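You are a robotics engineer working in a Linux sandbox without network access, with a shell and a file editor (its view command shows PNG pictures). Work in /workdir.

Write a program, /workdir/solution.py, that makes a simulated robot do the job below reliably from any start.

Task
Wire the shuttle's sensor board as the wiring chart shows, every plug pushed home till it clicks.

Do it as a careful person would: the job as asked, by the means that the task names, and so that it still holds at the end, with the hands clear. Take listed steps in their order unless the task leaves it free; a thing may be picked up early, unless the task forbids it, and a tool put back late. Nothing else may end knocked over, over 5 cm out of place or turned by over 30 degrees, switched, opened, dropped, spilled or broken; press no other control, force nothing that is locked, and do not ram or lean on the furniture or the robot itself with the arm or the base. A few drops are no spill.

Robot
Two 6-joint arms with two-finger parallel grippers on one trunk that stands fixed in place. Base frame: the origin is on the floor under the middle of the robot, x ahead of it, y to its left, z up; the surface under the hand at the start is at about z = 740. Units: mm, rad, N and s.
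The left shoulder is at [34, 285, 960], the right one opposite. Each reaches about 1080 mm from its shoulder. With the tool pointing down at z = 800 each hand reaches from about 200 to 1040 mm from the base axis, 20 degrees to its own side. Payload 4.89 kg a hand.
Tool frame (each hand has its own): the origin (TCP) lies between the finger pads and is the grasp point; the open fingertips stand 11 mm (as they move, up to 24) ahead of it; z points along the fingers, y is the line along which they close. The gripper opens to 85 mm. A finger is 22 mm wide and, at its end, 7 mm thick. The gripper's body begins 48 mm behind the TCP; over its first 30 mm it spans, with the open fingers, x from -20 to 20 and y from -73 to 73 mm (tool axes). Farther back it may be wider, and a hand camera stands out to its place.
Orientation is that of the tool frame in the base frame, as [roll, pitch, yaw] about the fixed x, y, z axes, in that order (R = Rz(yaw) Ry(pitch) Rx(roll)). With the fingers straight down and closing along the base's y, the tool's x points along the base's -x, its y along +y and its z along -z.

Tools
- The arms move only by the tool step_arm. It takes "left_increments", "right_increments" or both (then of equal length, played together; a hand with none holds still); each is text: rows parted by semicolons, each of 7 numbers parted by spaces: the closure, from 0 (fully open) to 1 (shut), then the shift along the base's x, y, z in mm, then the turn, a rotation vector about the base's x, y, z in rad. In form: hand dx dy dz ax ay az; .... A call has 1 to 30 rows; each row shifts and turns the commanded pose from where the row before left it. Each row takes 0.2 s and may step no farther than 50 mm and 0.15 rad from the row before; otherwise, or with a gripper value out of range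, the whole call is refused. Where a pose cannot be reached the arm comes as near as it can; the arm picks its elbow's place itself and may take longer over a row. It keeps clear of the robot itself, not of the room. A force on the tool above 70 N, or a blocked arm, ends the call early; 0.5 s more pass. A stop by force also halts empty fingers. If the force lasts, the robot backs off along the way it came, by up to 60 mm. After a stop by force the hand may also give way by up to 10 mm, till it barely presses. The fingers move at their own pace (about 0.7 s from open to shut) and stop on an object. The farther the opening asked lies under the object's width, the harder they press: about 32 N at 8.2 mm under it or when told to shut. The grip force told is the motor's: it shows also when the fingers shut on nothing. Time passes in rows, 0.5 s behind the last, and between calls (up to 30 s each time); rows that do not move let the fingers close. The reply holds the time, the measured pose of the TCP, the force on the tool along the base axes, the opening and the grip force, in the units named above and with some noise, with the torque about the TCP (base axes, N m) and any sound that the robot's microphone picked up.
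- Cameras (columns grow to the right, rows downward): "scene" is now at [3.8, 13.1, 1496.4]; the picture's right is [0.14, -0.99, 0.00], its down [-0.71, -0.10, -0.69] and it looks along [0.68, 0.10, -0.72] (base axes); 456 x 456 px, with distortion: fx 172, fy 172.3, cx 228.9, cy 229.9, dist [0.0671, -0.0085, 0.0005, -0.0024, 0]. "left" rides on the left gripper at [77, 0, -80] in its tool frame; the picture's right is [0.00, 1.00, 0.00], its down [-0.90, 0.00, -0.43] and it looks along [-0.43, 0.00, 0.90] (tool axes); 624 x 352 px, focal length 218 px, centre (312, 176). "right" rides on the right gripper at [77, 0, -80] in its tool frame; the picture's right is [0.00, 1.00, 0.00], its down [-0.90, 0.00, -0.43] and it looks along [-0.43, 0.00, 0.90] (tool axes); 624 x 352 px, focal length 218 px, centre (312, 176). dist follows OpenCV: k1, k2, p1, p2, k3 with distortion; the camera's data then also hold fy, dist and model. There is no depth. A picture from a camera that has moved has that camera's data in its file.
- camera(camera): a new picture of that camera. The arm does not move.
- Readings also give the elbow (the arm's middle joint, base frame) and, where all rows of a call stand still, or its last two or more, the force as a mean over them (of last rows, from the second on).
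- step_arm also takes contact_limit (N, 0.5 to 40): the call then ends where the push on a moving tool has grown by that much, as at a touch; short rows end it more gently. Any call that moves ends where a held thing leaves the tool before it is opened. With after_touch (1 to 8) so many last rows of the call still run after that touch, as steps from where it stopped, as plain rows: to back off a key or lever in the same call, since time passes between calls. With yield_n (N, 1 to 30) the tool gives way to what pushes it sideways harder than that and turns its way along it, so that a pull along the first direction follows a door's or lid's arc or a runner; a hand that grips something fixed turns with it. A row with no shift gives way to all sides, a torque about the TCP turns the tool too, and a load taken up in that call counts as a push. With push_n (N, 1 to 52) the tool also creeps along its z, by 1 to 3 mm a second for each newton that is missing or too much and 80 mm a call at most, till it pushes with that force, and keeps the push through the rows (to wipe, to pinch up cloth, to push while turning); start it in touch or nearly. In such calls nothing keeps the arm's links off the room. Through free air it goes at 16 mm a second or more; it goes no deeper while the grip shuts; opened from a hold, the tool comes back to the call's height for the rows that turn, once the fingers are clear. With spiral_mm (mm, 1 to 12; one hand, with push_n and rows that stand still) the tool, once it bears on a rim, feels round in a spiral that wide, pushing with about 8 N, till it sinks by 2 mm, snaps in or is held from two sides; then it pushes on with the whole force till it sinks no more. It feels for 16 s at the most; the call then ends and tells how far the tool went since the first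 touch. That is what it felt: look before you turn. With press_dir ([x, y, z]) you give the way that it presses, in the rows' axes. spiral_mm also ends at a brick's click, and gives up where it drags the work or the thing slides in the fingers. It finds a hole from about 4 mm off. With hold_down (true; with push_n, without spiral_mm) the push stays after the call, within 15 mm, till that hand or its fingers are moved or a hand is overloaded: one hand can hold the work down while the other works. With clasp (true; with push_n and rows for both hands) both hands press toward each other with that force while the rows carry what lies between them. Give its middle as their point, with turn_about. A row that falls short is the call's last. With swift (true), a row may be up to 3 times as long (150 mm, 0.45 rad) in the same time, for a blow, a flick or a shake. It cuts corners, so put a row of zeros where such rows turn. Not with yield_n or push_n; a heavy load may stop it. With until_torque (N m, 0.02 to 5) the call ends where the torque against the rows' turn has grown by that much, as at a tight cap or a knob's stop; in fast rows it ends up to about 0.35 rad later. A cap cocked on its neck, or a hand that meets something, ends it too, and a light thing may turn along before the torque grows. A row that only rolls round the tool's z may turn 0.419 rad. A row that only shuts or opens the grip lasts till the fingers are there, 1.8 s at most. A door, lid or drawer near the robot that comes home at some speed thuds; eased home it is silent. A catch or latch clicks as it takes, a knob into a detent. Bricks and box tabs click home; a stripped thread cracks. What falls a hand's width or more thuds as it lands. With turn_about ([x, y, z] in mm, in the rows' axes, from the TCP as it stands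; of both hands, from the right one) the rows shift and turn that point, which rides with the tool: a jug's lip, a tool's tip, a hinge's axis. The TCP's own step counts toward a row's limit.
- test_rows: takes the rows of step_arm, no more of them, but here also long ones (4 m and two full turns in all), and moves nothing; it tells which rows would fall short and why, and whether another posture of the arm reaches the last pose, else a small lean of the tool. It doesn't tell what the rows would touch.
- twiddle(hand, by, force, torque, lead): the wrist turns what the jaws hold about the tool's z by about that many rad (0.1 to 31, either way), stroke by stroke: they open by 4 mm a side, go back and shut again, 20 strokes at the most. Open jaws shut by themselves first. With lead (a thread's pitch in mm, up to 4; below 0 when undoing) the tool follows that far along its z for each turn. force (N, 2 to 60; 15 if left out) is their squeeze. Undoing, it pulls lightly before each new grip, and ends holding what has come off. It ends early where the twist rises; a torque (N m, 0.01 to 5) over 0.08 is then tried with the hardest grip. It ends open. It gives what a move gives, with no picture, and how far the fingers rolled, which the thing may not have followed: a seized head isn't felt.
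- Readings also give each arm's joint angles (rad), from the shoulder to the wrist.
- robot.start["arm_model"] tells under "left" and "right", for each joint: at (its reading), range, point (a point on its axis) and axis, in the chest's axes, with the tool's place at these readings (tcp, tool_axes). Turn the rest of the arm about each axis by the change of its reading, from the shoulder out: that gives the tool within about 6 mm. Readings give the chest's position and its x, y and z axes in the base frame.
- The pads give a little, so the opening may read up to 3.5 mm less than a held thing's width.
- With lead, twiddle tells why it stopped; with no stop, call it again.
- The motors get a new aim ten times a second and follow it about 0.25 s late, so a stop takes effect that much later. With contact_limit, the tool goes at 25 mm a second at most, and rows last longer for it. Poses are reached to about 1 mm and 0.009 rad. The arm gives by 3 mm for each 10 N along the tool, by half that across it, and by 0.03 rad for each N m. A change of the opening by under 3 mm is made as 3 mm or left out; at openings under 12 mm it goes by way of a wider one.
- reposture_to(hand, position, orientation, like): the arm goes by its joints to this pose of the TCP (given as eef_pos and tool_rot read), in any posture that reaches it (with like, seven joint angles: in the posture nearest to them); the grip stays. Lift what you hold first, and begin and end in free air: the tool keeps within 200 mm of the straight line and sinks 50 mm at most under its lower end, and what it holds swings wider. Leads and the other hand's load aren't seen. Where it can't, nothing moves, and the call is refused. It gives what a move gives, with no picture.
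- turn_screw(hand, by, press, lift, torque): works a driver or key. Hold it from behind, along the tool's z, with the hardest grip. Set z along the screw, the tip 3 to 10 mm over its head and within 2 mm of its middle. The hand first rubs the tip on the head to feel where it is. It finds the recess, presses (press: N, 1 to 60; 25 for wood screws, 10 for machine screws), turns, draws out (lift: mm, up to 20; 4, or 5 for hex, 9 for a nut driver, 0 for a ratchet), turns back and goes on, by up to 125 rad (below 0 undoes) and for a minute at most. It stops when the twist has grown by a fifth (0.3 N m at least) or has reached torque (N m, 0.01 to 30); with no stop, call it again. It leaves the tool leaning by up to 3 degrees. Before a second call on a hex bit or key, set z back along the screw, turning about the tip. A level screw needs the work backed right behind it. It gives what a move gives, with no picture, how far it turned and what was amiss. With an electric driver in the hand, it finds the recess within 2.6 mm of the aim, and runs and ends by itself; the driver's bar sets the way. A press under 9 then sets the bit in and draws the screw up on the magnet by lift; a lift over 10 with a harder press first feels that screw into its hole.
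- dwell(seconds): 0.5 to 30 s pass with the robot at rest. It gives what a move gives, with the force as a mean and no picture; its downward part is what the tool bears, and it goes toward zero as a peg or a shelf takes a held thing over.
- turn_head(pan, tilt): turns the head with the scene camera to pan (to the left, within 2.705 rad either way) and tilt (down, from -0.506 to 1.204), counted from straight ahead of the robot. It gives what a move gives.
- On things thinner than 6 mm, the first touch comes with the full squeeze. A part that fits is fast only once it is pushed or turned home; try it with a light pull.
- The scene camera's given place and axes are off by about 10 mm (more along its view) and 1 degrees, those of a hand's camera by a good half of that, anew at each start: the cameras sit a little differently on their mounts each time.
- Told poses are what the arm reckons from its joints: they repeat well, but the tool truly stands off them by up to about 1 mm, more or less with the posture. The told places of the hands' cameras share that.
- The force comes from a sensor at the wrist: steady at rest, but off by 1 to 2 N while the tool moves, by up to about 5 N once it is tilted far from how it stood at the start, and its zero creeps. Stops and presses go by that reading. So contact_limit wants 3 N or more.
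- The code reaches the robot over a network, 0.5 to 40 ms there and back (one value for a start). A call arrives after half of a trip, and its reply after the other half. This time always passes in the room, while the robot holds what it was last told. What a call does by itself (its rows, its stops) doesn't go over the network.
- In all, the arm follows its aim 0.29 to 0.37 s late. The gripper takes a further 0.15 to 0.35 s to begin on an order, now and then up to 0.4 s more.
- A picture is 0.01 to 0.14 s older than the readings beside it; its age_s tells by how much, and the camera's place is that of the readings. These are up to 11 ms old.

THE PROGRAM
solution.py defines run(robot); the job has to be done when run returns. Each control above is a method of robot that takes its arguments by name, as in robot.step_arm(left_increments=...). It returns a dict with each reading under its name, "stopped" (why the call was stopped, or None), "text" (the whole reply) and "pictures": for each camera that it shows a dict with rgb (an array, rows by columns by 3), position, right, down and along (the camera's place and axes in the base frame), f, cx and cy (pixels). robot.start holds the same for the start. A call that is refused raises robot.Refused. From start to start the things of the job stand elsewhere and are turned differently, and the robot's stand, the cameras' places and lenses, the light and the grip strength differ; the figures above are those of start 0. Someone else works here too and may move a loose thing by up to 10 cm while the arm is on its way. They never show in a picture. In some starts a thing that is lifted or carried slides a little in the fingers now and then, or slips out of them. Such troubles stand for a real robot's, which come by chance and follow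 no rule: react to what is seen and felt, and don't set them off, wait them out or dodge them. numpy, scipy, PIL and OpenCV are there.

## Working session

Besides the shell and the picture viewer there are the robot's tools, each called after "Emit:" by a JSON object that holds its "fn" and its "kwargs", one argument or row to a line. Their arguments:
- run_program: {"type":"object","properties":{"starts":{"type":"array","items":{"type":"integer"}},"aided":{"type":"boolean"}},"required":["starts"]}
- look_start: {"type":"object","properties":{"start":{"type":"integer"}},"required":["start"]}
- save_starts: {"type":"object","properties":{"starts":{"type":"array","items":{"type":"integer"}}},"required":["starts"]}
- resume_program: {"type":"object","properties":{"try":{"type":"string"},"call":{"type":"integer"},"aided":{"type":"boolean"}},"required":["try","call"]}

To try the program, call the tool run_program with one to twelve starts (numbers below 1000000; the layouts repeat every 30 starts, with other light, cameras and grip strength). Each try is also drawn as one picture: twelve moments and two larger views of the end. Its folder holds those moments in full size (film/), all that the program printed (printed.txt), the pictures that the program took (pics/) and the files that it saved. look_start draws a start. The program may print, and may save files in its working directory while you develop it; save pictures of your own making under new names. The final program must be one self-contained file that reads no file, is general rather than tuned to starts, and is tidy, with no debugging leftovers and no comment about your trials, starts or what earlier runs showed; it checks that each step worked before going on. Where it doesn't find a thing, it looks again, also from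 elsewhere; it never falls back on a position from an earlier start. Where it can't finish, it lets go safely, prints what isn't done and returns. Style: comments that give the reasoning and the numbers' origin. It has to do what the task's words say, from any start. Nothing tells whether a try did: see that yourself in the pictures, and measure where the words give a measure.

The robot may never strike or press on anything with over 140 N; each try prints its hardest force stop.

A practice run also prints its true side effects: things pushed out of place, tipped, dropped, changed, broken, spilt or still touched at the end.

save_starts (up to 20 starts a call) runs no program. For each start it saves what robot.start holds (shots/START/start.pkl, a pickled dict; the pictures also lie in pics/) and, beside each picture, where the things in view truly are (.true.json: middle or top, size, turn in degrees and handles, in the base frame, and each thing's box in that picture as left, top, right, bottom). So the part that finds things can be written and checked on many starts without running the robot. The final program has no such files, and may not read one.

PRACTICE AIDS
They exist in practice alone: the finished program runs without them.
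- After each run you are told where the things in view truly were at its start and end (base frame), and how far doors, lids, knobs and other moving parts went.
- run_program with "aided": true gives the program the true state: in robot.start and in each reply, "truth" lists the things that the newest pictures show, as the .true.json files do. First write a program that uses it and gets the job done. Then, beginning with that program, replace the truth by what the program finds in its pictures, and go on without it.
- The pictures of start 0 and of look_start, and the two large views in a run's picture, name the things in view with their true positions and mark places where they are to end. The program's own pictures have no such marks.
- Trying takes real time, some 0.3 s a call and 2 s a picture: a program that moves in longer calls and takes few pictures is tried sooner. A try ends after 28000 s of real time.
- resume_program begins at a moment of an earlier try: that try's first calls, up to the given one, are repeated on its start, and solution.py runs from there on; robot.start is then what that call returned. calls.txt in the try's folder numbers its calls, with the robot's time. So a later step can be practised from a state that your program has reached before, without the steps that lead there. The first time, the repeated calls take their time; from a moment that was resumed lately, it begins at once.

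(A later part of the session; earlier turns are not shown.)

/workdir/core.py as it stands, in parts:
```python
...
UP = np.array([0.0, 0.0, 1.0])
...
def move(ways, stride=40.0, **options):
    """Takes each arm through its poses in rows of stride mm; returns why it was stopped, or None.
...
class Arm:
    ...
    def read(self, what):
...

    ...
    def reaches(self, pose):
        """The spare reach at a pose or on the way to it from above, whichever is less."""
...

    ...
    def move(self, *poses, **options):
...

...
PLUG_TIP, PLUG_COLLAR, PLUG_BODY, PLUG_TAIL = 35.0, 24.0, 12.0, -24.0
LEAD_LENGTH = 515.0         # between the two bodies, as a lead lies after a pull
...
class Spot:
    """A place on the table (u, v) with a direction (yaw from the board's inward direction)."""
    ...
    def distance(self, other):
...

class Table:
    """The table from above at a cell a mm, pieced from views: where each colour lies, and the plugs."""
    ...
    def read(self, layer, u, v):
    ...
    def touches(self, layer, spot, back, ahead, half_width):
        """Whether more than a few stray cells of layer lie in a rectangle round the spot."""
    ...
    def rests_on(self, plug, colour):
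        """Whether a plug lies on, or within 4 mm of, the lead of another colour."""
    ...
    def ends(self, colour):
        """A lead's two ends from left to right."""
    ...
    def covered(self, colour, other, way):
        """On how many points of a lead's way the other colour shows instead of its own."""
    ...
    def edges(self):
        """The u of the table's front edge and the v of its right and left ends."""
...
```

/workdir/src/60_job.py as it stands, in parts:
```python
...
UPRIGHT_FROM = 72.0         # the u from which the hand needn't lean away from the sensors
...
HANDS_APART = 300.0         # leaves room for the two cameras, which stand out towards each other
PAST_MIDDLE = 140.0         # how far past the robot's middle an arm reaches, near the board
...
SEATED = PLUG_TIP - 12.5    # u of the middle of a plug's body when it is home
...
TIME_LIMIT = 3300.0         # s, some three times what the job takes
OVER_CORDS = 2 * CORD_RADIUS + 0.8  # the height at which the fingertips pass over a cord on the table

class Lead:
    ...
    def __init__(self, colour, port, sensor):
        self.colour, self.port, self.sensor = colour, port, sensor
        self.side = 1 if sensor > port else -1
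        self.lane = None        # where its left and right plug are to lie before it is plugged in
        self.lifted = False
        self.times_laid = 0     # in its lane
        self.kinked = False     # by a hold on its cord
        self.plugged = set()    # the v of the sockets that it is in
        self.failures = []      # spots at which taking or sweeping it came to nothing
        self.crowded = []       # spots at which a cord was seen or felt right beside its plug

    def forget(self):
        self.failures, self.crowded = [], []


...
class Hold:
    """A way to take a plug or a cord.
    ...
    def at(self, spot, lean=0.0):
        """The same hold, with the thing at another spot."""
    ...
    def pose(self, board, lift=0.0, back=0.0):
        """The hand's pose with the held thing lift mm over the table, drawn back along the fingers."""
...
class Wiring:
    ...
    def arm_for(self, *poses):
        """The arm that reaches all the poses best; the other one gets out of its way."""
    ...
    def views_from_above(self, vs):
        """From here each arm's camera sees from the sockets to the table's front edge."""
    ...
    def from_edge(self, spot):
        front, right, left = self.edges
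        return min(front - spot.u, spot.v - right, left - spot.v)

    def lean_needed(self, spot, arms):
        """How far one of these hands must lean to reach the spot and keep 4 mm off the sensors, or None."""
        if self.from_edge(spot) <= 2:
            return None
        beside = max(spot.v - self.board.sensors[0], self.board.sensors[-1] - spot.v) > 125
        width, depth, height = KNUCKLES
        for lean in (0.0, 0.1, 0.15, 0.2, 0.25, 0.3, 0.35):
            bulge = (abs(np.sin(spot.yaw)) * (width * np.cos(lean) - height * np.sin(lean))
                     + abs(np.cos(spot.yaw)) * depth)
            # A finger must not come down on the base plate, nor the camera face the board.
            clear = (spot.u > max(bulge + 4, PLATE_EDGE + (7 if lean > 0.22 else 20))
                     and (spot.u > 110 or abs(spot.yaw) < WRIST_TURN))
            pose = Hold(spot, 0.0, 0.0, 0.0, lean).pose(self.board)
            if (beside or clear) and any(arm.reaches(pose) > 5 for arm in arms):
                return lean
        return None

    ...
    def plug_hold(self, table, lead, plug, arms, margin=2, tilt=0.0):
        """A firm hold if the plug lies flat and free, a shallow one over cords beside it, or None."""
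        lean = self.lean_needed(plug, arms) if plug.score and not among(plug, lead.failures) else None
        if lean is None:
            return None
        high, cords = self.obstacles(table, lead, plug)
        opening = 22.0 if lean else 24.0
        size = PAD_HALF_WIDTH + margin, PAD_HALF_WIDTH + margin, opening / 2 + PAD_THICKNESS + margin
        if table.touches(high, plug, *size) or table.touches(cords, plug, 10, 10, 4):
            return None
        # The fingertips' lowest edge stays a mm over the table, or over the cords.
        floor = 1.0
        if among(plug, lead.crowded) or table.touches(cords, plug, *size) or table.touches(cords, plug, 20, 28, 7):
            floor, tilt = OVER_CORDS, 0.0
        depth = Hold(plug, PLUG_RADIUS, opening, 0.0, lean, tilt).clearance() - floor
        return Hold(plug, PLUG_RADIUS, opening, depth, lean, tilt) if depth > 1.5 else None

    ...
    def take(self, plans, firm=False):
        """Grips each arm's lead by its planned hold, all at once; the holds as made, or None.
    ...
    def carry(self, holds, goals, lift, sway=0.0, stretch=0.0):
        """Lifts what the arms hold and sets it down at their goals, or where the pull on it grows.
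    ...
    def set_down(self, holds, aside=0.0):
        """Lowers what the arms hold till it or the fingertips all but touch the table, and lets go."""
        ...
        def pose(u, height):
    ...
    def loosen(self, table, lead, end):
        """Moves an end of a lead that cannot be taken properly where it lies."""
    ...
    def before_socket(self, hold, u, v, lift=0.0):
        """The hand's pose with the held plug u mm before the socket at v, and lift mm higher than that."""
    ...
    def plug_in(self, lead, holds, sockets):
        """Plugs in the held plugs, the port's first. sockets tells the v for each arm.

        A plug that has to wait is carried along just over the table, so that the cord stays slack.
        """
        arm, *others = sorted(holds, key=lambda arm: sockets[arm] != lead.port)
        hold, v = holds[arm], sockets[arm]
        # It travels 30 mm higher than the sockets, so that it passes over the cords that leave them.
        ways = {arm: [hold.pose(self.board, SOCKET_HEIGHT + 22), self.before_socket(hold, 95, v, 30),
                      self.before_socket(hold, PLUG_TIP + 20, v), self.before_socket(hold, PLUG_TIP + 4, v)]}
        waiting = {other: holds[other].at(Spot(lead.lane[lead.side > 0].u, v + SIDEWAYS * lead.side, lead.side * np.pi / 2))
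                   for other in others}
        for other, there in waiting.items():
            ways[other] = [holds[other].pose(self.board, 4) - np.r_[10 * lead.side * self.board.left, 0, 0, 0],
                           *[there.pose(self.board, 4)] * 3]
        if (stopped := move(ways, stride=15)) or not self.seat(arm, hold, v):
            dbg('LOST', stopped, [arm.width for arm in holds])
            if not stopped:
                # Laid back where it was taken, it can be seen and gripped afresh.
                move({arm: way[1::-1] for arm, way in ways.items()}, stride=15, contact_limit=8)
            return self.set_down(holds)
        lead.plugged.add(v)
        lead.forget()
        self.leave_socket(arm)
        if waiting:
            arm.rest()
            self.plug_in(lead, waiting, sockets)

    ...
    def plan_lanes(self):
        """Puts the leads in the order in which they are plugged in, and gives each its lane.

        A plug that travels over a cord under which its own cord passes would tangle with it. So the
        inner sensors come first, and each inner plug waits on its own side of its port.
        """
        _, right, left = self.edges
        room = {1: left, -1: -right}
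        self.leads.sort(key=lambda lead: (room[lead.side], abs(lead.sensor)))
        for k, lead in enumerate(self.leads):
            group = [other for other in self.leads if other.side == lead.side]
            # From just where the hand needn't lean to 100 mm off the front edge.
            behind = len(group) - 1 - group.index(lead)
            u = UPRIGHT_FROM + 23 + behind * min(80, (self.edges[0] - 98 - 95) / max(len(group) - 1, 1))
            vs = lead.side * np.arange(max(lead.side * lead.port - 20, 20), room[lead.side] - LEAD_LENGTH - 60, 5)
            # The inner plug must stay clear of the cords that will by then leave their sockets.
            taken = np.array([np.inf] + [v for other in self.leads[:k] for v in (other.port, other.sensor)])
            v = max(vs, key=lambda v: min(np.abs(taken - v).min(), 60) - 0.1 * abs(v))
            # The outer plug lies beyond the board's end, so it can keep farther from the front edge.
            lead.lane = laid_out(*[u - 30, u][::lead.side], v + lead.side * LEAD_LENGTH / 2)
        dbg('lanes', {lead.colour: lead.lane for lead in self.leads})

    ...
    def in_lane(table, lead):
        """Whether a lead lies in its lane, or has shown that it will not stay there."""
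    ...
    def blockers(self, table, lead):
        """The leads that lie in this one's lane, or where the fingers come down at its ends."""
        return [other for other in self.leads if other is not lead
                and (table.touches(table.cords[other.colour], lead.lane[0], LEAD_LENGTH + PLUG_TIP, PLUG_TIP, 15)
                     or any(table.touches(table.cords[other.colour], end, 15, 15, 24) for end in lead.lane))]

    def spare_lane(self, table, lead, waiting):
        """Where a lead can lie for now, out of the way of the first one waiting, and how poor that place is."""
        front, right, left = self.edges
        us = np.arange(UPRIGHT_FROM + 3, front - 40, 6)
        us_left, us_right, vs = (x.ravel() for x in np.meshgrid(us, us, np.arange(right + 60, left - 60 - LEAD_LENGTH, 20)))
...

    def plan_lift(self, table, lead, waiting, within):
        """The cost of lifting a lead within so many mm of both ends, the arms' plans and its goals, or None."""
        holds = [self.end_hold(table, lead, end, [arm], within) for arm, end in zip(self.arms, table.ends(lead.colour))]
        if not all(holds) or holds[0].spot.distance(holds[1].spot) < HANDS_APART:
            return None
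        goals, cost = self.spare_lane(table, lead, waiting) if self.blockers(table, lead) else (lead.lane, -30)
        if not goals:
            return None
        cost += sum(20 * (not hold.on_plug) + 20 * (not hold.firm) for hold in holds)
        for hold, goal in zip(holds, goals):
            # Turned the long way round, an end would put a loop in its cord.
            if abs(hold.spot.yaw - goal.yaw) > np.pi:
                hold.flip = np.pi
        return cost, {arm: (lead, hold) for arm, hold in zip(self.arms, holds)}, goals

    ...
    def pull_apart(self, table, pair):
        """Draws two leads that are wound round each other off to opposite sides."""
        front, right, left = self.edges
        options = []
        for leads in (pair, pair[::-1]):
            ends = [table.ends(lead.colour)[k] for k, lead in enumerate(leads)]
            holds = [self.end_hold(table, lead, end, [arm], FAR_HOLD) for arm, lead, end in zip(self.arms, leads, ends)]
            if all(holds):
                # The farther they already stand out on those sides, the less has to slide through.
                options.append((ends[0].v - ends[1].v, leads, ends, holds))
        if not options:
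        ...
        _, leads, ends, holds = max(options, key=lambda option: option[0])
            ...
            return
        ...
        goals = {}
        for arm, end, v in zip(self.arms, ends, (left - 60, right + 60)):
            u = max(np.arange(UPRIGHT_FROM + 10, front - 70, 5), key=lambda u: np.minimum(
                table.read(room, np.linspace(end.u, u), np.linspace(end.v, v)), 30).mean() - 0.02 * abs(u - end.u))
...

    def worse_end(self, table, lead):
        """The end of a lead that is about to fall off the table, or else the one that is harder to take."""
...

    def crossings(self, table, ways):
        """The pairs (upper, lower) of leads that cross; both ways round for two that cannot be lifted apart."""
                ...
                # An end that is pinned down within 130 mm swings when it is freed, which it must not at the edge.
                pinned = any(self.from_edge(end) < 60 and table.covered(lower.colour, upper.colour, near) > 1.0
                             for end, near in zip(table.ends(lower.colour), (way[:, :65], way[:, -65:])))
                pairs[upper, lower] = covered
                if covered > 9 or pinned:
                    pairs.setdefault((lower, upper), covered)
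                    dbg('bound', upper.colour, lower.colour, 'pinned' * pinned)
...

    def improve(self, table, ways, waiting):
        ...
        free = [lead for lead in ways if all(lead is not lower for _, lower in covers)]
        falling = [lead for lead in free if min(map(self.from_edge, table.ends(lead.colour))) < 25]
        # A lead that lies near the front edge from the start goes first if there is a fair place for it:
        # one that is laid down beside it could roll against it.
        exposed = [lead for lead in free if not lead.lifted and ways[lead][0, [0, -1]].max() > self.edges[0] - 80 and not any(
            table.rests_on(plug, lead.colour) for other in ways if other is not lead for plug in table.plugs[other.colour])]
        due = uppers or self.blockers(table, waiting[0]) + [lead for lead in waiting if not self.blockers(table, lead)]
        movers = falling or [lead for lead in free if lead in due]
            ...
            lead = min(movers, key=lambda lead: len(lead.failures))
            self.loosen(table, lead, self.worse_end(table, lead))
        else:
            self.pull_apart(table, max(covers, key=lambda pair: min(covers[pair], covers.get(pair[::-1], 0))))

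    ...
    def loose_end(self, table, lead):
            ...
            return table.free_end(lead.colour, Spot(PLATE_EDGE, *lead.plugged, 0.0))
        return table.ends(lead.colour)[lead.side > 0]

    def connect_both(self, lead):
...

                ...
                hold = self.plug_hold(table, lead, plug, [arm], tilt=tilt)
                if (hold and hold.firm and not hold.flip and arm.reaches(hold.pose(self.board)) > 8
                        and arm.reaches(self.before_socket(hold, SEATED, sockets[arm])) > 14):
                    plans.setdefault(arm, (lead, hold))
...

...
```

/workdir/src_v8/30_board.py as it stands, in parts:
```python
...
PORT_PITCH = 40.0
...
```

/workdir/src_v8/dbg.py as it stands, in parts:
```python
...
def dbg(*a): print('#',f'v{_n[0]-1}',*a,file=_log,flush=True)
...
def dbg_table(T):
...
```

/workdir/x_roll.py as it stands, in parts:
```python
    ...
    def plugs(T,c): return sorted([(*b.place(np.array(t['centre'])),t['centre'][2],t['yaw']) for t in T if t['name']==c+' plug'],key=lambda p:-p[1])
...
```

View /workdir/view/a.png

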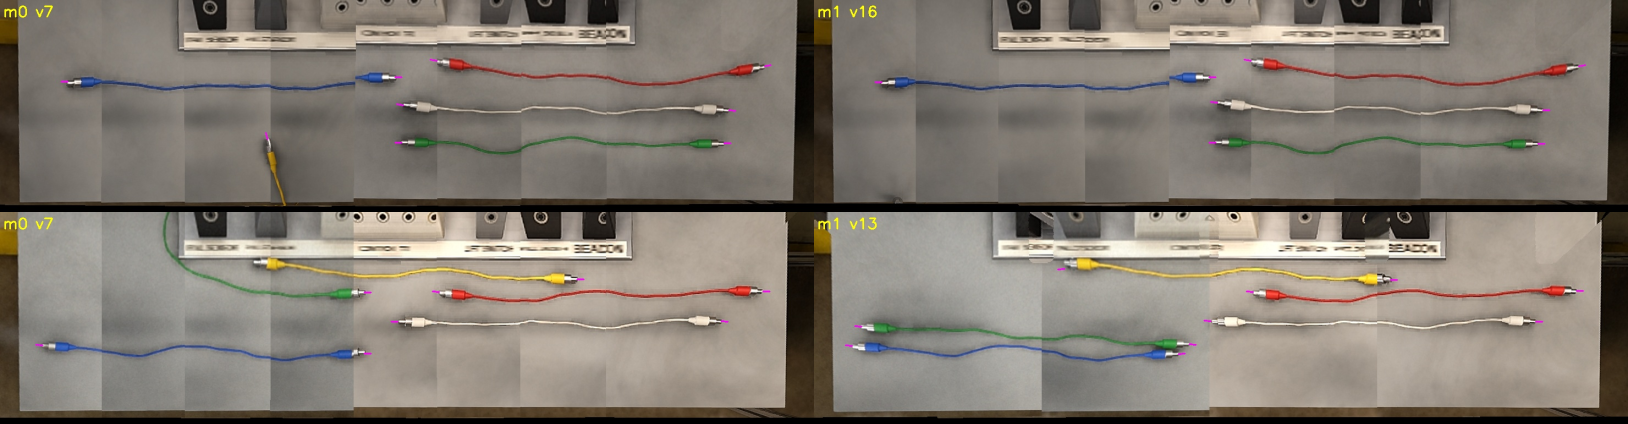

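```bash
cd /workdir && cat src/40_table.py; cat sim1.py; sed -n 545,560p src/60_job.py
```

```text
# ---------------------------------------------------------------- the leads on the table

# Hue (rad, red = 0) and depth of each lead's colour, measured relative to the grey table.
HUES = {"red": (0.03, 0.80), "yellow": (0.90, 1.10), "green": (2.24, 0.50), "blue": (-2.40, 0.65)}
COLOURS = (*HUES, "white")

# A plug, measured in close pictures, along its axis from the middle of its coloured body.
PLUG_RADIUS, CORD_RADIUS = 8.0, 2.25
PLUG_TIP, PLUG_COLLAR, PLUG_BODY, PLUG_TAIL = 35.0, 24.0, 12.0, -24.0
LEAD_LENGTH = 515.0         # between the two bodies, as a lead lies after a pull
PLATE_EDGE = 31.0           # u of the edge of the board's base plate
PLATE_OVERHANG = 68.0       # of the plate beyond the outermost sockets
PLATE_HEIGHT = 8.0


def chroma(rgb):
    """Colour as a complex number: its angle is the hue, its size the distance from grey."""
    return rgb @ np.exp(2j * np.pi * np.arange(3) / 3)


def colour_shares(rgb):
    """For each coloured lead, how much (0 to 1) of each white-balanced pixel it fills.

    A hue between two leads' hues is shared between them, as where their cords cross.
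    """
    tint = chroma(rgb)
    knots = [hue + edge for hue, _ in HUES.values() for edge in (-0.2, 0.2)]
    return {colour: np.clip(np.abs(tint) / depth, 0, 1)
            * np.interp(np.angle(tint), knots, np.repeat([other == colour for other in HUES], 2), period=2 * np.pi)
            for colour, (_, depth) in HUES.items()}


def plug_outline(a):
    """The radius of a plug and its cord at a mm along it."""
    return np.interp(a, [PLUG_TAIL, -PLUG_BODY - 1, -PLUG_BODY, PLUG_COLLAR, PLUG_COLLAR + 1, PLUG_TIP, PLUG_TIP + 1],
                     [CORD_RADIUS, 5.5, PLUG_RADIUS, PLUG_RADIUS, 4.0, 4.0, -2.0])


class Spot:
    """A place on the table (u, v) with a direction (yaw from the board's inward direction)."""

    def __init__(self, u, v, yaw, score=0.0):
        self.u, self.v, self.yaw, self.score = u, v, wrap(yaw), score

    def at(self, along, across=0.0):
        """The (u, v) of points given along the direction and to the left of it."""
        s, c = np.sin(self.yaw), np.cos(self.yaw)
        return self.u - c * along + s * across, self.v + s * along + c * across

    def turned(self, by):
        return Spot(self.u, self.v, self.yaw + by)

    def distance(self, other):
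        return np.hypot(self.u - other.u, self.v - other.v)


class Table:
    """The table from above at a cell a mm, pieced from views: where each colour lies, and the plugs."""

    U, V = np.mgrid[-130:340, -800:800].astype(float)

    def __init__(self, board, views, edges=None):
        """edges: the u of the table's front edge and the v of its right and left ends, once known."""
        self.plate = ((self.U < PLATE_EDGE + 4) & (self.V < board.sensors[0] + PLATE_OVERHANG)
                      & (self.V > board.sensors[-1] - PLATE_OVERHANG))
        ground = ~self.plate
        if edges is not None:
            ground &= (self.U < edges[0] + 5) & (self.V > edges[1]) & (self.V < edges[2])
        self.shares = {colour: np.zeros(self.U.shape, np.float32) for colour in COLOURS}
        self.bare = np.zeros(self.U.shape, bool)
        # Seen from any side, a round plug is centred on where its axis lies.
        grid = board.point(self.U, self.V, TABLE_Z + PLUG_RADIUS)
        nearest = np.full(self.U.shape, np.inf)
        for view in views:
            # Beyond 55 degrees from the vertical a plug's outline is smeared too far.
            distance = np.linalg.norm(grid - view.origin, axis=2)
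            seen = ((view.sample(grid, view.unhidden()) > 0)
                    & (distance < 1.75 * (view.origin[2] - TABLE_Z)))
            if (seen & ground).sum() < 1000:
                continue
            shares, bare = self.classify(view.sample(grid), seen & ground)
            better = seen & (distance < nearest)
            nearest[better], self.bare[better] = distance[better], bare[better]
            for colour in COLOURS:
                self.shares[colour][better] = (shares[colour] * ground)[better]
        self.seen = np.isfinite(nearest)
        self.plugs, self.cords = {}, {}
        for colour in COLOURS:
            self.plugs[colour] = self.find_plugs(colour)
            if colour != "white":
                # Their shining metal is not part of the white lead, which comes last.
                self.shares["white"][self.outlines(self.plugs[colour], 4)] = 0
            # Specks and glints are smaller than 30 mm of cord.
            pieces, _ = ndimage.label(self.shares[colour] > 0.33)
            self.cords[colour] = (pieces > 0) & (np.bincount(pieces.ravel())[pieces] > 150)

    @staticmethod
    def classify(rgb, ground):
        """Each colour's share of each cell, and where the table's top is, in one view from above."""
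        rgb = cv2.GaussianBlur(rgb.astype(np.float32), (0, 0), 0.8)
        # The floor is far darker than the table, which fills most of the rest.
        light = rgb[ground].mean(1)
        grey = np.median(rgb[ground][light > 0.65 * np.percentile(light, 85)], axis=0)
        rgb /= grey
        level, tinted = rgb.min(2), np.abs(chroma(rgb)) > 0.2
        plain = ground & (level > 0.5) & ~tinted
        # The hand shades the table unevenly, so white is judged against a median over 45 mm,
        # with the coloured leads and their shadows painted over.
        weight = ndimage.binary_erosion(plain, iterations=4).astype(np.float32)
        smooth = (cv2.blur(level * weight, (61, 61)) + 0.01) / (cv2.blur(weight, (61, 61)) + 0.01)
        background = cv2.medianBlur(np.clip(100 * np.where(weight > 0, level, smooth), 1, 255).astype(np.uint8), 45) / 100
        # White is some 35 % brighter than the table, unless the picture's range ends before that.
        contrast = np.clip(255 / grey.max() - background, 0.12, 0.35 * background)
        shares = colour_shares(rgb)
        shares["white"] = np.clip(1.2 * (level - background) / contrast - 0.2, 0, 1)
        return shares, plain

    def read(self, layer, u, v):
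        cells = np.broadcast_arrays(u - self.U[0, 0], v - self.V[0, 0])
        return ndimage.map_coordinates(layer, cells, output=np.float32, order=1, prefilter=False)

    def find_plugs(self, colour):
        """The best two matches of a plug's coloured outline, from left to right."""
        share = self.shares[colour]
        a, b = (x.ravel() for x in np.mgrid[-44:46:1.5, -13.5:14:1.5])
        outline = np.clip(0.5 + (plug_outline(a) - np.abs(b)) / 3, 0, 1)
        metal = np.clip(0.5 + (a - PLUG_BODY) / 3, 0, 1)
        # Metal has no colour, but it may shine as bright as white does.
        keep = (outline * metal < 0.1) | (colour != "white")
        a, b, pattern = a[keep], b[keep], (outline * (1 - metal))[keep]
        pattern = (pattern - pattern.mean()) / np.linalg.norm(pattern - pattern.mean())

        def mismatch(x):
            values = self.read(share, *Spot(*x).at(a, b))
            return -(values @ pattern) / (np.linalg.norm(values - values.mean()) + 1.0)

        def refine(start):
            simplex = start + np.vstack([np.zeros(3), np.diag([2, 2, 0.1])])
            fit = optimize.minimize(mismatch, start, method="Nelder-Mead",
                                    options={"initial_simplex": simplex, "xatol": 0.02})
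            return Spot(*fit.x, score=-fit.fun)

        def cord_behind(spot):
            """A shining pin looks much like a white tail, but only the tail has a cord behind it."""
            return self.read(share, *spot.at(*np.mgrid[-70:-44:2, -12:13])).max(1).mean()

        blobs, found = cv2.blur(share, (13, 13)), []
        for _ in range(5):
            cell = np.unravel_index(blobs.argmax(), blobs.shape)
            if blobs[cell] < 0.4:
                break
            blob = Spot(self.U[cell], self.V[cell], 0.0)
            blobs[np.hypot(self.U - blob.u, self.V - blob.v) < 22] = 0
            rough = min((np.r_[Spot(blob.u, blob.v, yaw).at(along), yaw]
                         for yaw in np.arange(-np.pi, np.pi, 0.2) for along in (-10, -3, 4)), key=mismatch)
            found.append(max((refine(rough), refine(rough + [0, 0, np.pi])),
                             key=lambda spot: spot.score + 0.3 * cord_behind(spot)))
        plugs = []
        for spot in sorted(found, key=lambda spot: -spot.score):
            whole = self.read(self.seen, *spot.at(np.array([PLUG_TAIL, 0, PLUG_COLLAR]))).all()
            if spot.score > 0.75 and whole and all(spot.distance(plug) > 25 for plug in plugs):
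                plugs.append(spot)
        return sorted(plugs[:2], key=lambda spot: -spot.v)

    def outlines(self, plugs, margin=0):
        """The cells that these plugs cover."""
        mask = np.zeros(self.U.shape, np.uint8)
        a = np.array([PLUG_TAIL, -PLUG_BODY, PLUG_COLLAR, PLUG_TIP + margin])
        b = np.array([CORD_RADIUS, PLUG_RADIUS, PLUG_RADIUS, 4.0]) + margin
        for plug in plugs:
            u, v = plug.at(np.r_[a, a[::-1]], np.r_[b, -b[::-1]])
            cv2.fillConvexPoly(mask, np.c_[v - self.V[0, 0], u - self.U[0, 0]].round().astype(np.int32), 1)
        return mask > 0

    def other_plugs(self, plug):
        return self.outlines([other for plugs in self.plugs.values() for other in plugs if other is not plug])

    def other_cords(self, colour):
        return np.any([self.cords[other] for other in COLOURS if other != colour], axis=0)

    def touches(self, layer, spot, back, ahead, half_width):
        """Whether more than a few stray cells of layer lie in a rectangle round the spot."""
        return self.read(layer, *spot.at(*np.mgrid[-back:ahead + 1, -half_width:half_width + 1])).sum() > 6

    def rests_on(self, plug, colour):
        """Whether a plug lies on, or within 4 mm of, the lead of another colour."""
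        return self.touches(self.cords[colour], plug, 6 - PLUG_TAIL, PLUG_TIP + 3, PLUG_RADIUS + 4)

    def cord_spots(self, colour):
        """Spots along the middle of a lead's cord, about 5 mm apart; each may point either way."""
        share = cv2.GaussianBlur(self.shares[colour], (0, 0), 2.0)
        slope = cv2.Sobel(share, -1, 0, 1) + 1j * cv2.Sobel(share, -1, 1, 0)
        # A cord's two edges slope opposite ways, so they add up when their angle is doubled.
        across = ndimage.gaussian_filter(slope ** 2, 5)
        straight = np.abs(across) > 0.8 * ndimage.gaussian_filter(np.abs(slope) ** 2, 5)
        middle = (share > 0.25) & (share > 0.93 * ndimage.maximum_filter(share, 5))
        cells = np.argwhere(middle & straight & self.cords[colour] & ~self.outlines(self.plugs[colour], 14))
        _, picks = np.unique(cells // 6, axis=0, return_index=True)
        return [Spot(self.U[i, j], self.V[i, j], np.pi / 2 - np.angle(across[i, j]) / 2) for i, j in cells[picks]]

    def comes_off_plate(self, colour, spot):
        """Whether a cord runs from this spot onto the base plate within 35 mm, and no plug shows there."""
        u, v = spot.at(np.arange(-35, 36))
        k = np.abs(u - PLATE_EDGE - 6).argmin()
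        return (abs(u[k] - PLATE_EDGE - 6) < 1 and self.read(self.plate, u - 5, v)[k] > 0
                and self.touches(self.cords[colour], Spot(u[k], v[k], spot.yaw), 4, 4, 7)
                and all(plug.distance(spot) > 150 for plug in self.plugs[colour]))

    def free_end(self, colour, start):
        """The end of a lead away from a spot on it: its plug, or where its cord is last seen."""
        if plugs := [plug for plug in self.plugs[colour] if plug.distance(start) > 30]:
            return plugs[0]
        u, v = self.U[self.cords[colour]], self.V[self.cords[colour]]
        far = np.hypot(u - start.u, v - start.v).argmax()
        return Spot(u[far], v[far], np.arctan2(v[far] - start.v, start.u - u[far]))

    def ends(self, colour):
        """A lead's two ends from left to right."""
        first = self.free_end(colour, Spot(0.0, self.V.min(), 0.0))
        ends = first, self.free_end(colour, first)
        if not first.score:
            ends = self.free_end(colour, ends[1]), ends[1]
        return sorted(ends, key=lambda end: -end.v)

    def trace(self, colour):
        """The u and v along a lead, left end first, 2 mm apart: the cheapest way over its colour."""
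        cost = 1 / (0.03 + cv2.blur(self.shares[colour], (3, 3))[::2, ::2] ** 2)
        index = np.arange(cost.size).reshape(cost.shape)
        here, graph = index[:-1, 1:-1].ravel(), 0
        for down, right in ((0, 1), (1, -1), (1, 0), (1, 1)):
            there = here + down * cost.shape[1] + right
            price = (cost.flat[here] + cost.flat[there]) * np.hypot(down, right)
            graph = graph + sparse.csr_array((price, (here, there)), shape=(cost.size, cost.size))
        first, last = (np.hypot(self.U - end.u, self.V - end.v)[::2, ::2].argmin() for end in self.ends(colour))
        _, previous = csgraph.dijkstra(graph, directed=False, indices=last, return_predecessors=True)
        way = [first]
        while way[-1] != last:
            way.append(previous[way[-1]])
        u, v = (ndimage.gaussian_filter1d(grid[::2, ::2].flat[way], 2, mode="nearest") for grid in (self.U, self.V))
        length = np.r_[0, np.cumsum(np.hypot(np.diff(u), np.diff(v)))]
        return np.array([np.interp(np.arange(0, length[-1] + 1, 2), length, x) for x in (u, v)])

    def covered(self, colour, other, way):
        """On how many points of a lead's way the other colour shows instead of its own."""
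        return np.clip(self.read(self.shares[other] * self.cords[other], *way)
                       - self.read(self.shares[colour], *way), 0, 1).sum()

    def edges(self):
        """The u of the table's front edge and the v of its right and left ends."""
        rows = self.bare[:, np.abs(self.V[0]) < 400].mean(1) > 0.3
        columns = self.bare[(self.U[:, 0] > 80) & (self.U[:, 0] < 240)].mean(0) > 0.4
        runs, _ = ndimage.label(ndimage.binary_closing(columns, iterations=25))
        along = self.V[0, runs == np.bincount(runs[columns]).argmax()]
        return self.U[rows, 0].max(), along.min(), along.max()
# closed loop of the lay-out on painted tables
import sys,time,os
os.environ['OPENBLAS_NUM_THREADS']='1'
from dev import *
import core
out=[]
core.dbg=lambda *a:out.append(a);core.dbg_table=lambda t:None
Spot.__repr__=lambda s:f'{s.u:.0f},{s.v:.0f}'
R=pickle.load(open('traces.pkl','rb'));first={}
for run in R[::-1]:
    if run: first.setdefault(int(run[0]['d'].split('start')[1])%30,run[0])
rng=np.random.default_rng(0)
class Rb: start=pickle.load(open('shots/0/start.pkl','rb'))
def paint(J,W,order):
    T=Table.__new__(Table);b=J.board
    T.plate=(T.U<PLATE_EDGE+4)&(T.V<b.sensors[0]+68)&(T.V>b.sensors[-1]-68);T.seen=np.ones(T.U.shape,bool)
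    T.plugs={};lab=np.zeros(T.U.shape,np.uint8)
    for c in order:
        w=W[c];mk=lambda p,q:Spot(*p,np.arctan2(p[1]-q[1],q[0]-p[0]),1.0)
        T.plugs[c]=[mk(w[0],w[8]),mk(w[-1],w[-9])]
        cv2.polylines(lab,[np.c_[w[:,1]+800,w[:,0]+130].round().astype(np.int32)],False,COLOURS.index(c)+1,4)
        for p in T.plugs[c]: cv2.line(lab,*[(int(p.at(a)[1]+800),int(p.at(a)[0]+130)) for a in (-6,4)],COLOURS.index(c)+1,15)
    T.shares={c:cv2.GaussianBlur((lab==k+1).astype(np.float32),(0,0),1) for k,c in enumerate(COLOURS)};T.cords={c:x>.33 for c,x in T.shares.items()}
    return T
import plan1
for kv in sys.argv[1:]:
    if '=' in kv: setattr(core,kv.split('=')[0],eval(kv.split('=')[1]))
tot=[]
for k in [int(x) for x in sys.argv[1:] if x.isdigit()]:
    rng=np.random.default_rng(k);risk=[0]
    a=first[k];J=Wiring(Rb);J.board=b=loadb(a['d']);J.edges=a['edges']
    J.leads=[Lead(c,p,b.sensors[i]) for p,(c,i) in zip(b.ports,[("yellow", 1), ("green", 2), ("blue", 0), ("red", 4), ("white", 3)])]
    W={c:np.array([np.interp(np.linspace(0,1,200),np.linspace(0,1,w.shape[1]),x) for x in w]).T for c,w in a['ways'].items()}
    t=np.linspace(0,1,200);order=list(W)
    wave={c:np.clip(w[:,0]-np.polyval(np.polyfit(t,w[:,0],2),t),-14,14)*np.minimum(1,np.minimum(t,1-t)*10) for c,w in W.items()}
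    n=[0];cur={}
    def whole():
        n[0]+=1
        if n[0]==1: return Table(b,[loadv(a['d'],j) for j in range(a['views'][0],a['views'][1]+1)],J.edges)
        return paint(J,W,order)
    for _ in range(3):
        for (u,l),x in a['cov'].items():
            if x>1 and x>a['cov'][l,u] and order.index(u)<order.index(l): order.remove(u);order.append(u)
    def take(plans,firm=False):
        cur.clear();cur.update(plans)
        for l,h in plans.values(): l.kinked|=not h.on_plug
        return {x:h for x,(l,h) in plans.items()}
    def lay(c,p,q):
        W[c]=np.array(p)+t[:,None]*(np.array(q)-p);W[c][:,0]+=wave[c]*rng.choice([-1,1])+np.interp(t,[0,1],rng.normal(0,4,2));order.remove(c);order.append(c)
    def carry(h,g,l,sway=0,stretch=0):
        ls=[cur[x][0] for x in h];G=list(g.values());out.append(('S',)) if stretch else 0
        if len(ls)==2 and ls[0] is ls[1]:
            cs=list(W);P=np.array([plan1.course(W[c].T,[(*W[c][0],1.57),(*W[c][-1],-1.57)]) for c in cs]+[plan1.line((G[0].u,G[0].v),(G[1].u,G[1].v))]);c=ls[0].colour
            x=plan1.movecost(plan1.model(P,J.edges[0]),cs.index(c),len(cs),[i for i in range(len(cs)) if cs[i]!=c]);risk[0]+=x
            out.append(('next',c,'lane' if abs(G[0].u-ls[0].lane[0].u)+abs(G[0].v-ls[0].lane[0].v)<1 else G,''))
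            d=np.array([G[0].u-G[1].u,G[0].v-G[1].v]);m=np.array([G[0].u+G[1].u,G[0].v+G[1].v])/2;d*=257/np.linalg.norm(d);return lay(ls[0].colour,m+d,m-d)
        for x,ld in zip(h,ls):
            w=W[ld.colour];s=h[x].spot;left=np.hypot(*(w[0]-[s.u,s.v]))<np.hypot(*(w[-1]-[s.u,s.v]));e,o=(w[0],w[-1]) if left else (w[-1],w[0])
            e=e+[g[x].u-s.u,g[x].v-s.v];o=e+(o-e)*515/np.linalg.norm(o-e);lay(ld.colour,*((e,o) if left else (o,e)))
    def sweep(s):
        out.append(('SWEEP',));c=min(W,key=lambda c:np.hypot(*(W[c]-[s.u,s.v]).T).min());p,q=W[c][0].copy(),W[c][-1].copy();(p if abs(p[1]-s.v)<abs(q[1]-s.v) else q)[0]=80;lay(c,p,q)
    J.take,J.carry,J.sweep,J.whole_table=take,carry,sweep,whole;J.arm_for=lambda *p:max(J.arms,key=lambda arm: min(map(arm.reaches, p)))
    out.clear();t0=time.time();J.lay_out();s=''
    for o in out:
        if o[0]=='next': s+=f' {o[1][0]}'+('' if o[2]=='lane' else f'({o[2][0].u:.0f},{o[2][1].u:.0f}|{o[2][0].v:.0f})')+o[3][:1].upper()
        elif o[0] not in('lanes','covers'): s+=' '+o[0][:6].upper()
    print(k,'y0',round(b.origin[1]),n[0]-1,'steps',f'{(time.time()-t0)/n[0]:.1f}s',round(risk[0]*100,1),s,flush=True);tot.append((risk[0]*100,n[0]-1))
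print('MEAN',np.mean(tot,0),np.median(tot,0))
        cost = (np.interp(room.min(0), [3, 15, 30, 50], [150, 40, 10, 0])
                + np.interp(np.minimum(room[:6].min(0), room[-6:].min(0)), [14, 24, 45], [150, 15, 0])
                + np.interp(front - u.max(0), [40, 75, 100, 160], [140, 40, 10, 0]))
        for other in waiting:
            if other is not lead:
                # The fingers that come for its plugs would set this lead rolling.
                for plug in table.plugs[other.colour]:
                    cost += np.interp(np.hypot(line[0] - plug.u, line[1] - plug.v).min(0), [24, 42], [60, 0])
                a, b = other.lane
                within = (line[1] < a.v + 50) & (line[1] > b.v - 50)
                in_way = (within & (np.abs(line[0] - np.interp(line[1], [b.v, a.v], [b.u, a.u])) < 42)).any(0)
                cost += in_way * (100 if other is waiting[0] else 12 if other.side == waiting[0].side else 3)
        best = None, np.inf
        for k in np.argsort(cost):
            goals = laid_out(*u[:, k], v[:, k].mean())
            leans = [self.lean_needed(goal, [arm]) for arm, goal in zip(self.arms, goals)]
```

```bash
cd /workdir
python3 - <<'EOF'
import re
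p='src/60_job.py';s=open(p).read()
def rep(a,b):
    global s
    assert s.count(a)==1,(s.count(a),a)
    s=s.replace(a,b)
# lanes
rep('''            # From just where the hand needn't lean to 100 mm off the front edge.
            behind = len(group) - 1 - group.index(lead)
            u = UPRIGHT_FROM + 23 + behind * min(80, (self.edges[0] - 98 - 95) / max(len(group) - 1, 1))
''','''            # The lanes lie between where the hand needn't lean and 100 mm off the front edge.
            back, fore = UPRIGHT_FROM + 23, front - 98
            spacing = min(LANE_SPACING, (fore - back) / max(len(group) - 1, 1))
            u = (back + fore) / 2 + spacing * ((len(group) - 1) / 2 - group.index(lead))
''')
rep('''        _, right, left = self.edges
        room = {1''','''        front, right, left = self.edges
        room = {1''')
rep("min(np.abs(taken - v).min(), 60)","min(np.abs(taken - v).min(), PORT_PITCH)")
rep('''OVER_CORDS = ''','''WAVE = 18.0                 # how far the waves of a cord stand off the line between its plugs
LANE_SPACING = 60.0         # room for the fingers, and for the waves of two cords
HANGING = 555.0             # held this high by one plug, a lead's other plug just leaves the table
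OVER_CORDS = ''')
rep('''        """The leads that lie in this one's lane, or where the fingers come down at its ends."""
        return [other for other in self.leads if other is not lead
                and (table.touches(table.cords[other.colour], lead.lane[0], LEAD_LENGTH + PLUG_TIP, PLUG_TIP, 15)
                     or any(table.touches(table.cords[other.colour], end, 15, 15, 24) for end in lead.lane))]
''','''        """The leads that lie in this one's lane, or where the fingers come down at its ends."""
        def blocks(other):
            # A lead that has yet to be lifted would throw off a cord whose wave had come to lie on it.
            cord, half_width = table.cords[other.colour], WAVE + (-3 if self.in_lane(table, other) else 10)
            return (table.touches(cord, lead.lane[0], LEAD_LENGTH + PLUG_TIP, PLUG_TIP, half_width)
                    or any(table.touches(cord, end, 15, 15, 24) for end in lead.lane))

        return [other for other in self.leads if other is not lead and blocks(other)]
''')
rep("np.interp(room.min(0), [3, 15, 30, 50], [150, 40, 10, 0])","np.interp(room.min(0), [3, WAVE, 30, 50], [150, 60, 10, 0])")
rep("[b.u, a.u])) < 42).any(0)","[b.u, a.u])) < 2 * WAVE + 10).any(0)")
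rep('''    def plan_lift(self''','''    def place_for(self, table, lead, waiting):
        return self.spare_lane(table, lead, waiting) if self.blockers(table, lead) else (lead.lane, -30)

    def plan_lift(self''')
rep('''        goals, cost = self.spare_lane(table, lead, waiting) if self.blockers(table, lead) else (lead.lane, -30)
''','''        goals, cost = self.place_for(table, lead, waiting)
''')
# lean with tilt
rep('''    def lean_needed(self, spot, arms):''','''    def lean_needed(self, spot, arms, tilt=0.0):''')
rep('''Hold(spot, 0.0, 0.0, 0.0, lean).pose(self.board)''','''Hold(spot, 0.0, 0.0, 0.0, lean, tilt).pose(self.board)''')
rep('''        lean = self.lean_needed(plug, arms) if plug.score''','''        lean = self.lean_needed(plug, arms, tilt) if plug.score''')
rep('''                if (hold and hold.firm and not hold.flip and arm.reaches(hold.pose(self.board)) > 8
                        and arm.reaches(self.before_socket(hold, SEATED, sockets[arm])) > 14):''','''                if (hold and hold.firm and not hold.flip
                        and arm.reaches(self.before_socket(hold, SEATED, sockets[arm])) > 14):''')
rep("any(arm.reaches(pose) > 5 for arm in arms)","any(arm.reaches(pose) > 6 for arm in arms)")
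# pull apart
rep('''            if all(holds):
                # The farther''','''            if all(holds) and holds[0].spot.v - holds[1].spot.v > HANDS_APART:
                # The farther''')
rep('''        for arm, end, v in zip(self.arms, ends, (left - 60, right + 60)):
''','''        for arm, end in zip(self.arms, ends):
            # The plug that trails must stay within the other arm's reach.
            v = np.clip(arm.side * (LEAD_LENGTH + PAST_MIDDLE - 40) - self.board.origin[1], right + 60, left - 60)
''')
rep('''                pinned = any(self.from_edge(end) < 60 and table.covered(lower.colour, upper.colour, near) > 1.0
                             for end, near in zip(table.ends(lower.colour), (way[:, :65], way[:, -65:])))
                pairs[upper, lower] = covered
                if covered > 9 or pinned:
''','''                pinned = any(self.from_edge(end) < 60 and table.covered(lower.colour, upper.colour, near) > 1.0
                             for end, near in zip(table.ends(lower.colour), (way[:, :65], way[:, -65:])))
                pairs[upper, lower] = covered
                if (covered > 9 or pinned) and not self.is_falling(table, upper):
''')
rep('''    def crossings(self''','''    def is_falling(self, table, lead):
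        return min(map(self.from_edge, table.ends(lead.colour))) < 25

    def is_exposed(self, table, lead, ways):
        """Whether a lead that still lies as it was found could be nudged off the table by work on the others."""
        others = [other for other in ways if other is not lead]
        if lead.lifted or any(table.rests_on(plug, lead.colour) for other in others for plug in table.plugs[other.colour]):
            return False
        behind = [other for other in others if ways[other][0].mean() < ways[lead][0].mean()]
        return (ways[lead][0, [0, -1]].max() > self.edges[0] - 80
                or any(table.rests_on(plug, other.colour) for other in behind for plug in table.plugs[lead.colour]))

    def crossings(self''')
rep('''        falling = [lead for lead in free if min(map(self.from_edge, table.ends(lead.colour))) < 25]
        # A lead that lies near the front edge from the start goes first if there is a fair place for it:
        # one that is laid down beside it could roll against it.
        exposed = [lead for lead in free if not lead.lifted and ways[lead][0, [0, -1]].max() > self.edges[0] - 80 and not any(
            table.rests_on(plug, lead.colour) for other in ways if other is not lead for plug in table.plugs[other.colour])]
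''','''        falling = [lead for lead in free if self.is_falling(table, lead)]
        # These go first if there is a fair place for them.
        exposed = [lead for lead in free if self.is_exposed(table, lead, ways)]
''')
rep('''            self.loosen(table, lead, self.worse_end(table, lead))
''','''            end = self.worse_end(table, lead)
            if not self.rescue(table, lead, end, waiting):
                self.loosen(table, lead, end)
''')
rep('''    def worse_end(self''','''    def arc(self, hold, low, pivot):
        """The poses that raise a held plug from a spot to high over another, about which the lead pivots.

        The fingers tilt up on the way, so that the cord hangs from the plug without a sharp bend.
        """
        poses = []
        for angle in np.linspace(0, np.pi / 2, 9):
            out, up = np.cos(angle) ** 1.5, np.sin(angle) ** 1.5
            held = hold.at(Spot(pivot.u + out * (low.u - pivot.u), pivot.v + out * (low.v - pivot.v), out * low.yaw))
            held.tilt = min(1.0, 2 * up)
            poses.append(held.pose(self.board, 5 + HANGING * up))
        return poses + [poses[-1] + np.r_[45 * UP, 0, 0, 0]]

    def rescue(self, table, lead, lost, waiting):
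        """Brings back a lead whose one end hangs off the table or lies behind the board; False if it is no such case.

        One hand draws it up by the plug that is left, and lowers it till the other hand can take the other plug.
        """
        if lost.score or (lost.u > 0 and self.from_edge(lost) > 10):
            return False
        hold = self.plug_hold(table, lead, max(table.ends(lead.colour), key=lambda end: end.score), self.arms)
        goals, _ = self.place_for(table, lead, waiting)
        if not hold or hold.flip or not goals:
            return False
        goals = dict(zip(self.arms, goals))
        arm = self.arm_for(hold.pose(self.board), self.arc(hold, hold.spot, lost)[-1])
        other, = (other for other in self.arms if other is not arm)
        dbg('rescue', lead.colour, lost, hold, goals.values())
        if not (holds := self.take({arm: (lead, hold)})):
            return True
        lead.lifted = True
        hold = holds[arm]
        stopped = arm.move(*self.arc(hold, hold.spot, lost), *self.arc(hold, goals[arm], goals[other])[:2:-1],
                           stride=20, contact_limit=12)
        view = Table(self.board, self.views_from_above({other: goals[other].v}), self.edges)
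        dbg('rescue', stopped); dbg_table(view)
        for plug in view.plugs[lead.colour]:
            if (len(holds) == 1 and plug.distance(goals[other]) < 130
                    and (second := self.plug_hold(view, lead, plug, [other]))):
                holds.update(self.take({other: (lead, second)}) or {})
        self.carry({arm: hold.at(goals[arm]) for arm, hold in holds.items()}, goals, 60, stretch=10.0 * (len(holds) - 1))
        return True

    def worse_end(self''')
rep('''        return table.ends(lead.colour)[lead.side > 0]
''','''        return max(table.ends(lead.colour)[::-lead.side], key=lambda end: end.score > 0)
''')
# failed seat
rep('''            return self.set_down(holds)
        lead.plugged.add(v)''','''            # A plug that fails twice lies askew where it is, and has to be moved first.
            lead.misses += 1
            lead.crowded += [hold.spot] * (lead.misses > 1)
            return self.set_down(holds)
        lead.plugged.add(v)''')
rep('''        self.failures, self.crowded = [], []''','''        self.failures, self.crowded, self.misses = [], [], 0''')
rep('''        self.crowded = []       # spots at which a cord was seen or felt right beside its plug
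''','''        self.crowded = []       # spots at which its plug gives no firm hold
        self.misses = 0         # pushes that did not click
''')
open(p,'w').write(s)
EOF
./build.sh src/dbg.py; grep -n PORT_PITCH src/30_board.py | head -2
(python3 sim1.py $(seq 0 14) > /tmp/s1.txt 2>&1 &  python3 sim1.py $(seq 15 29) > /tmp/s2.txt 2>&1; wait); cat /tmp/s1.txt /tmp/s2.txt | cut -c1-220
```

```text
7:PORT_PITCH = 40.0
17:        self.ports = PORT_PITCH * (PORTS // 2 - np.arange(PORTS))   # v of ports 1 to 5
0 y0 39 8 steps 0.6s 10.6  r(201,201|-138) b(219,219|582) w g(87,129|580) r g b y
1 y0 41 11 steps 0.5s 12.8  b(147,129|-155) LOOSEN SWEEP w(207,207|585) LOOSEN S y(231,231|-55) g(75,81|545) r y g b w
2 y0 90 8 steps 0.6s 9.7  b(207,207|562) g(213,213|-78) r w g y(111,135|581) b y
3 y0 89 7 steps 0.6s 9.2  b(231,231|562) g(105,105|502) w r y g b
4 y0 40 10 steps 0.6s 10.8  r(201,201|542) b(201,201|-98) w y g(81,87|522) r S r b(195,225|581) g b
5 y0 89 10 steps 0.5s 25.6  BOUND b(195,195|-158) BOUND PULL A w r(159,171|582) y(219,219|542) r y b(201,225|581) g b
6 y0 40 11 steps 0.5s 24.6  r(189,189|584) w(81,141|460) b(189,183|-156) LOOSEN SWEEP y(141,129|-156) g(225,225|444) r y w b g
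7 y0 41 9 steps 0.5s 14.9  r(177,195|563) b(189,183|-157) w g(99,129|582) b g r y S y
8 y0 40 10 steps 0.5s 16.9  b(231,231|543) LIFT O r(189,189|-206) g(171,123|21) w(99,117|583) S r g y w b
9 y0 39 9 steps 0.6s 8.9  w b(153,153|580) g(111,117|540) y(75,75|480) r g y(207,207|580) b y
10 y0 41 9 steps 0.6s 14.9  LIFT O b(219,219|583) w g(111,135|582) y(75,75|503) r y b g
11 y0 40 8 steps 0.6s 15.6  y(147,81|559) r(81,111|-158) w(165,147|183) r w y b g
12 y0 -61 7 steps 0.6s 10.1  r b(213,213|582) g(99,123|581) w g y b
13 y0 40 9 steps 0.5s 18.5  b(141,129|-158) r(195,213|582) y(123,99|461) r b(195,213|582) w y g b
14 y0 40 10 steps 0.6s 7.7  b(93,105|483) r w LOOSEN SWEEP y(153,175|438) S y b LOOSEN SWEEP g(195,175|-225) S g
MEAN [14.048  9.067] [12.849  9.   ]
15 y0 39 9 steps 0.6s 15.4  b(231,231|561) g(153,153|-159) y(105,75|500) w(159,141|581) r g w y b
16 y0 -60 7 steps 0.6s 12.9  b(237,237|582) y(81,75|582) r g w y b
17 y0 91 10 steps 0.6s 8.8  BOUND PULL A r(207,207|562) b(213,213|-78) g(99,117|542) w r y b(201,225|581) g b
18 y0 40 8 steps 0.6s 5.2  LIFT O BOUND b BOUND PULL A g w y(111,141|561) r y
19 y0 139 14 steps 0.5s 12.7  LIFT O r(207,207|581) LOOSEN SWEEP BOUND PULL A y(141,129|-99) S r y(207,207|581) LOOSEN SWEEP w b(141,147|581) LOOSEN S g b y
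20 y0 39 10 steps 0.6s 18.9  r(195,201|581) b(201,201|-99) w g(99,129|580) b r g(202,175|-107) S g LOOSEN S y
21 y0 89 10 steps 0.5s 18.9  w g(99,123|562) y(75,75|463) LIFT O r b(171,183|563) g y(117,135|583) b y
22 y0 141 11 steps 0.5s 12.6  b(183,165|550) LOOSEN SWEEP BOUND PULL A g(141,135|-90) y(243,237|-150) r g LOOSEN w b y
23 y0 -60 10 steps 0.5s 11.9  BOUND b(225,225|582) BOUND PULL A LOOSEN y(141,111|-119) r y(117,147|561) w y g b
24 y0 40 8 steps 0.6s 11.5  BOUND r(201,207|583) BOUND b(177,147|-158) BOUND PULL A g b w y(129,147|583) r
25 y0 40 9 steps 0.6s 16.5  r(189,189|564) b(189,177|-136) w g(87,123|583) b g y(123,141|584) r y
26 y0 90 11 steps 0.6s 32.1  BOUND r(195,195|562) y(75,75|-221) g(81,75|502) S y(129,105|581) r y b(201,201|-98) w b(201,219|582) g b
27 y0 -11 10 steps 0.6s 15.4  BOUND b(201,165|560) BOUND PULL A w y(75,75|461) r LOOSEN S g y(231,225|-159) b y
28 y0 -10 10 steps 0.5s 20.3  r(93,117|582) g(225,165|-161) y(75,75|463) r b(201,201|563) g w y(117,135|583) b y
29 y0 90 8 steps 0.6s 8.2  w b(147,147|562) g(105,105|502) r g b LOOSEN S y
MEAN [14.745  9.667] [12.918 10.   ]Traceback (most recent call last):
  File "<stdin>", line 38, in <module>
  File "<stdin>", line 5, in rep
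AssertionError: (0, '[b.u, a.u])) < 42).any(0)')
```

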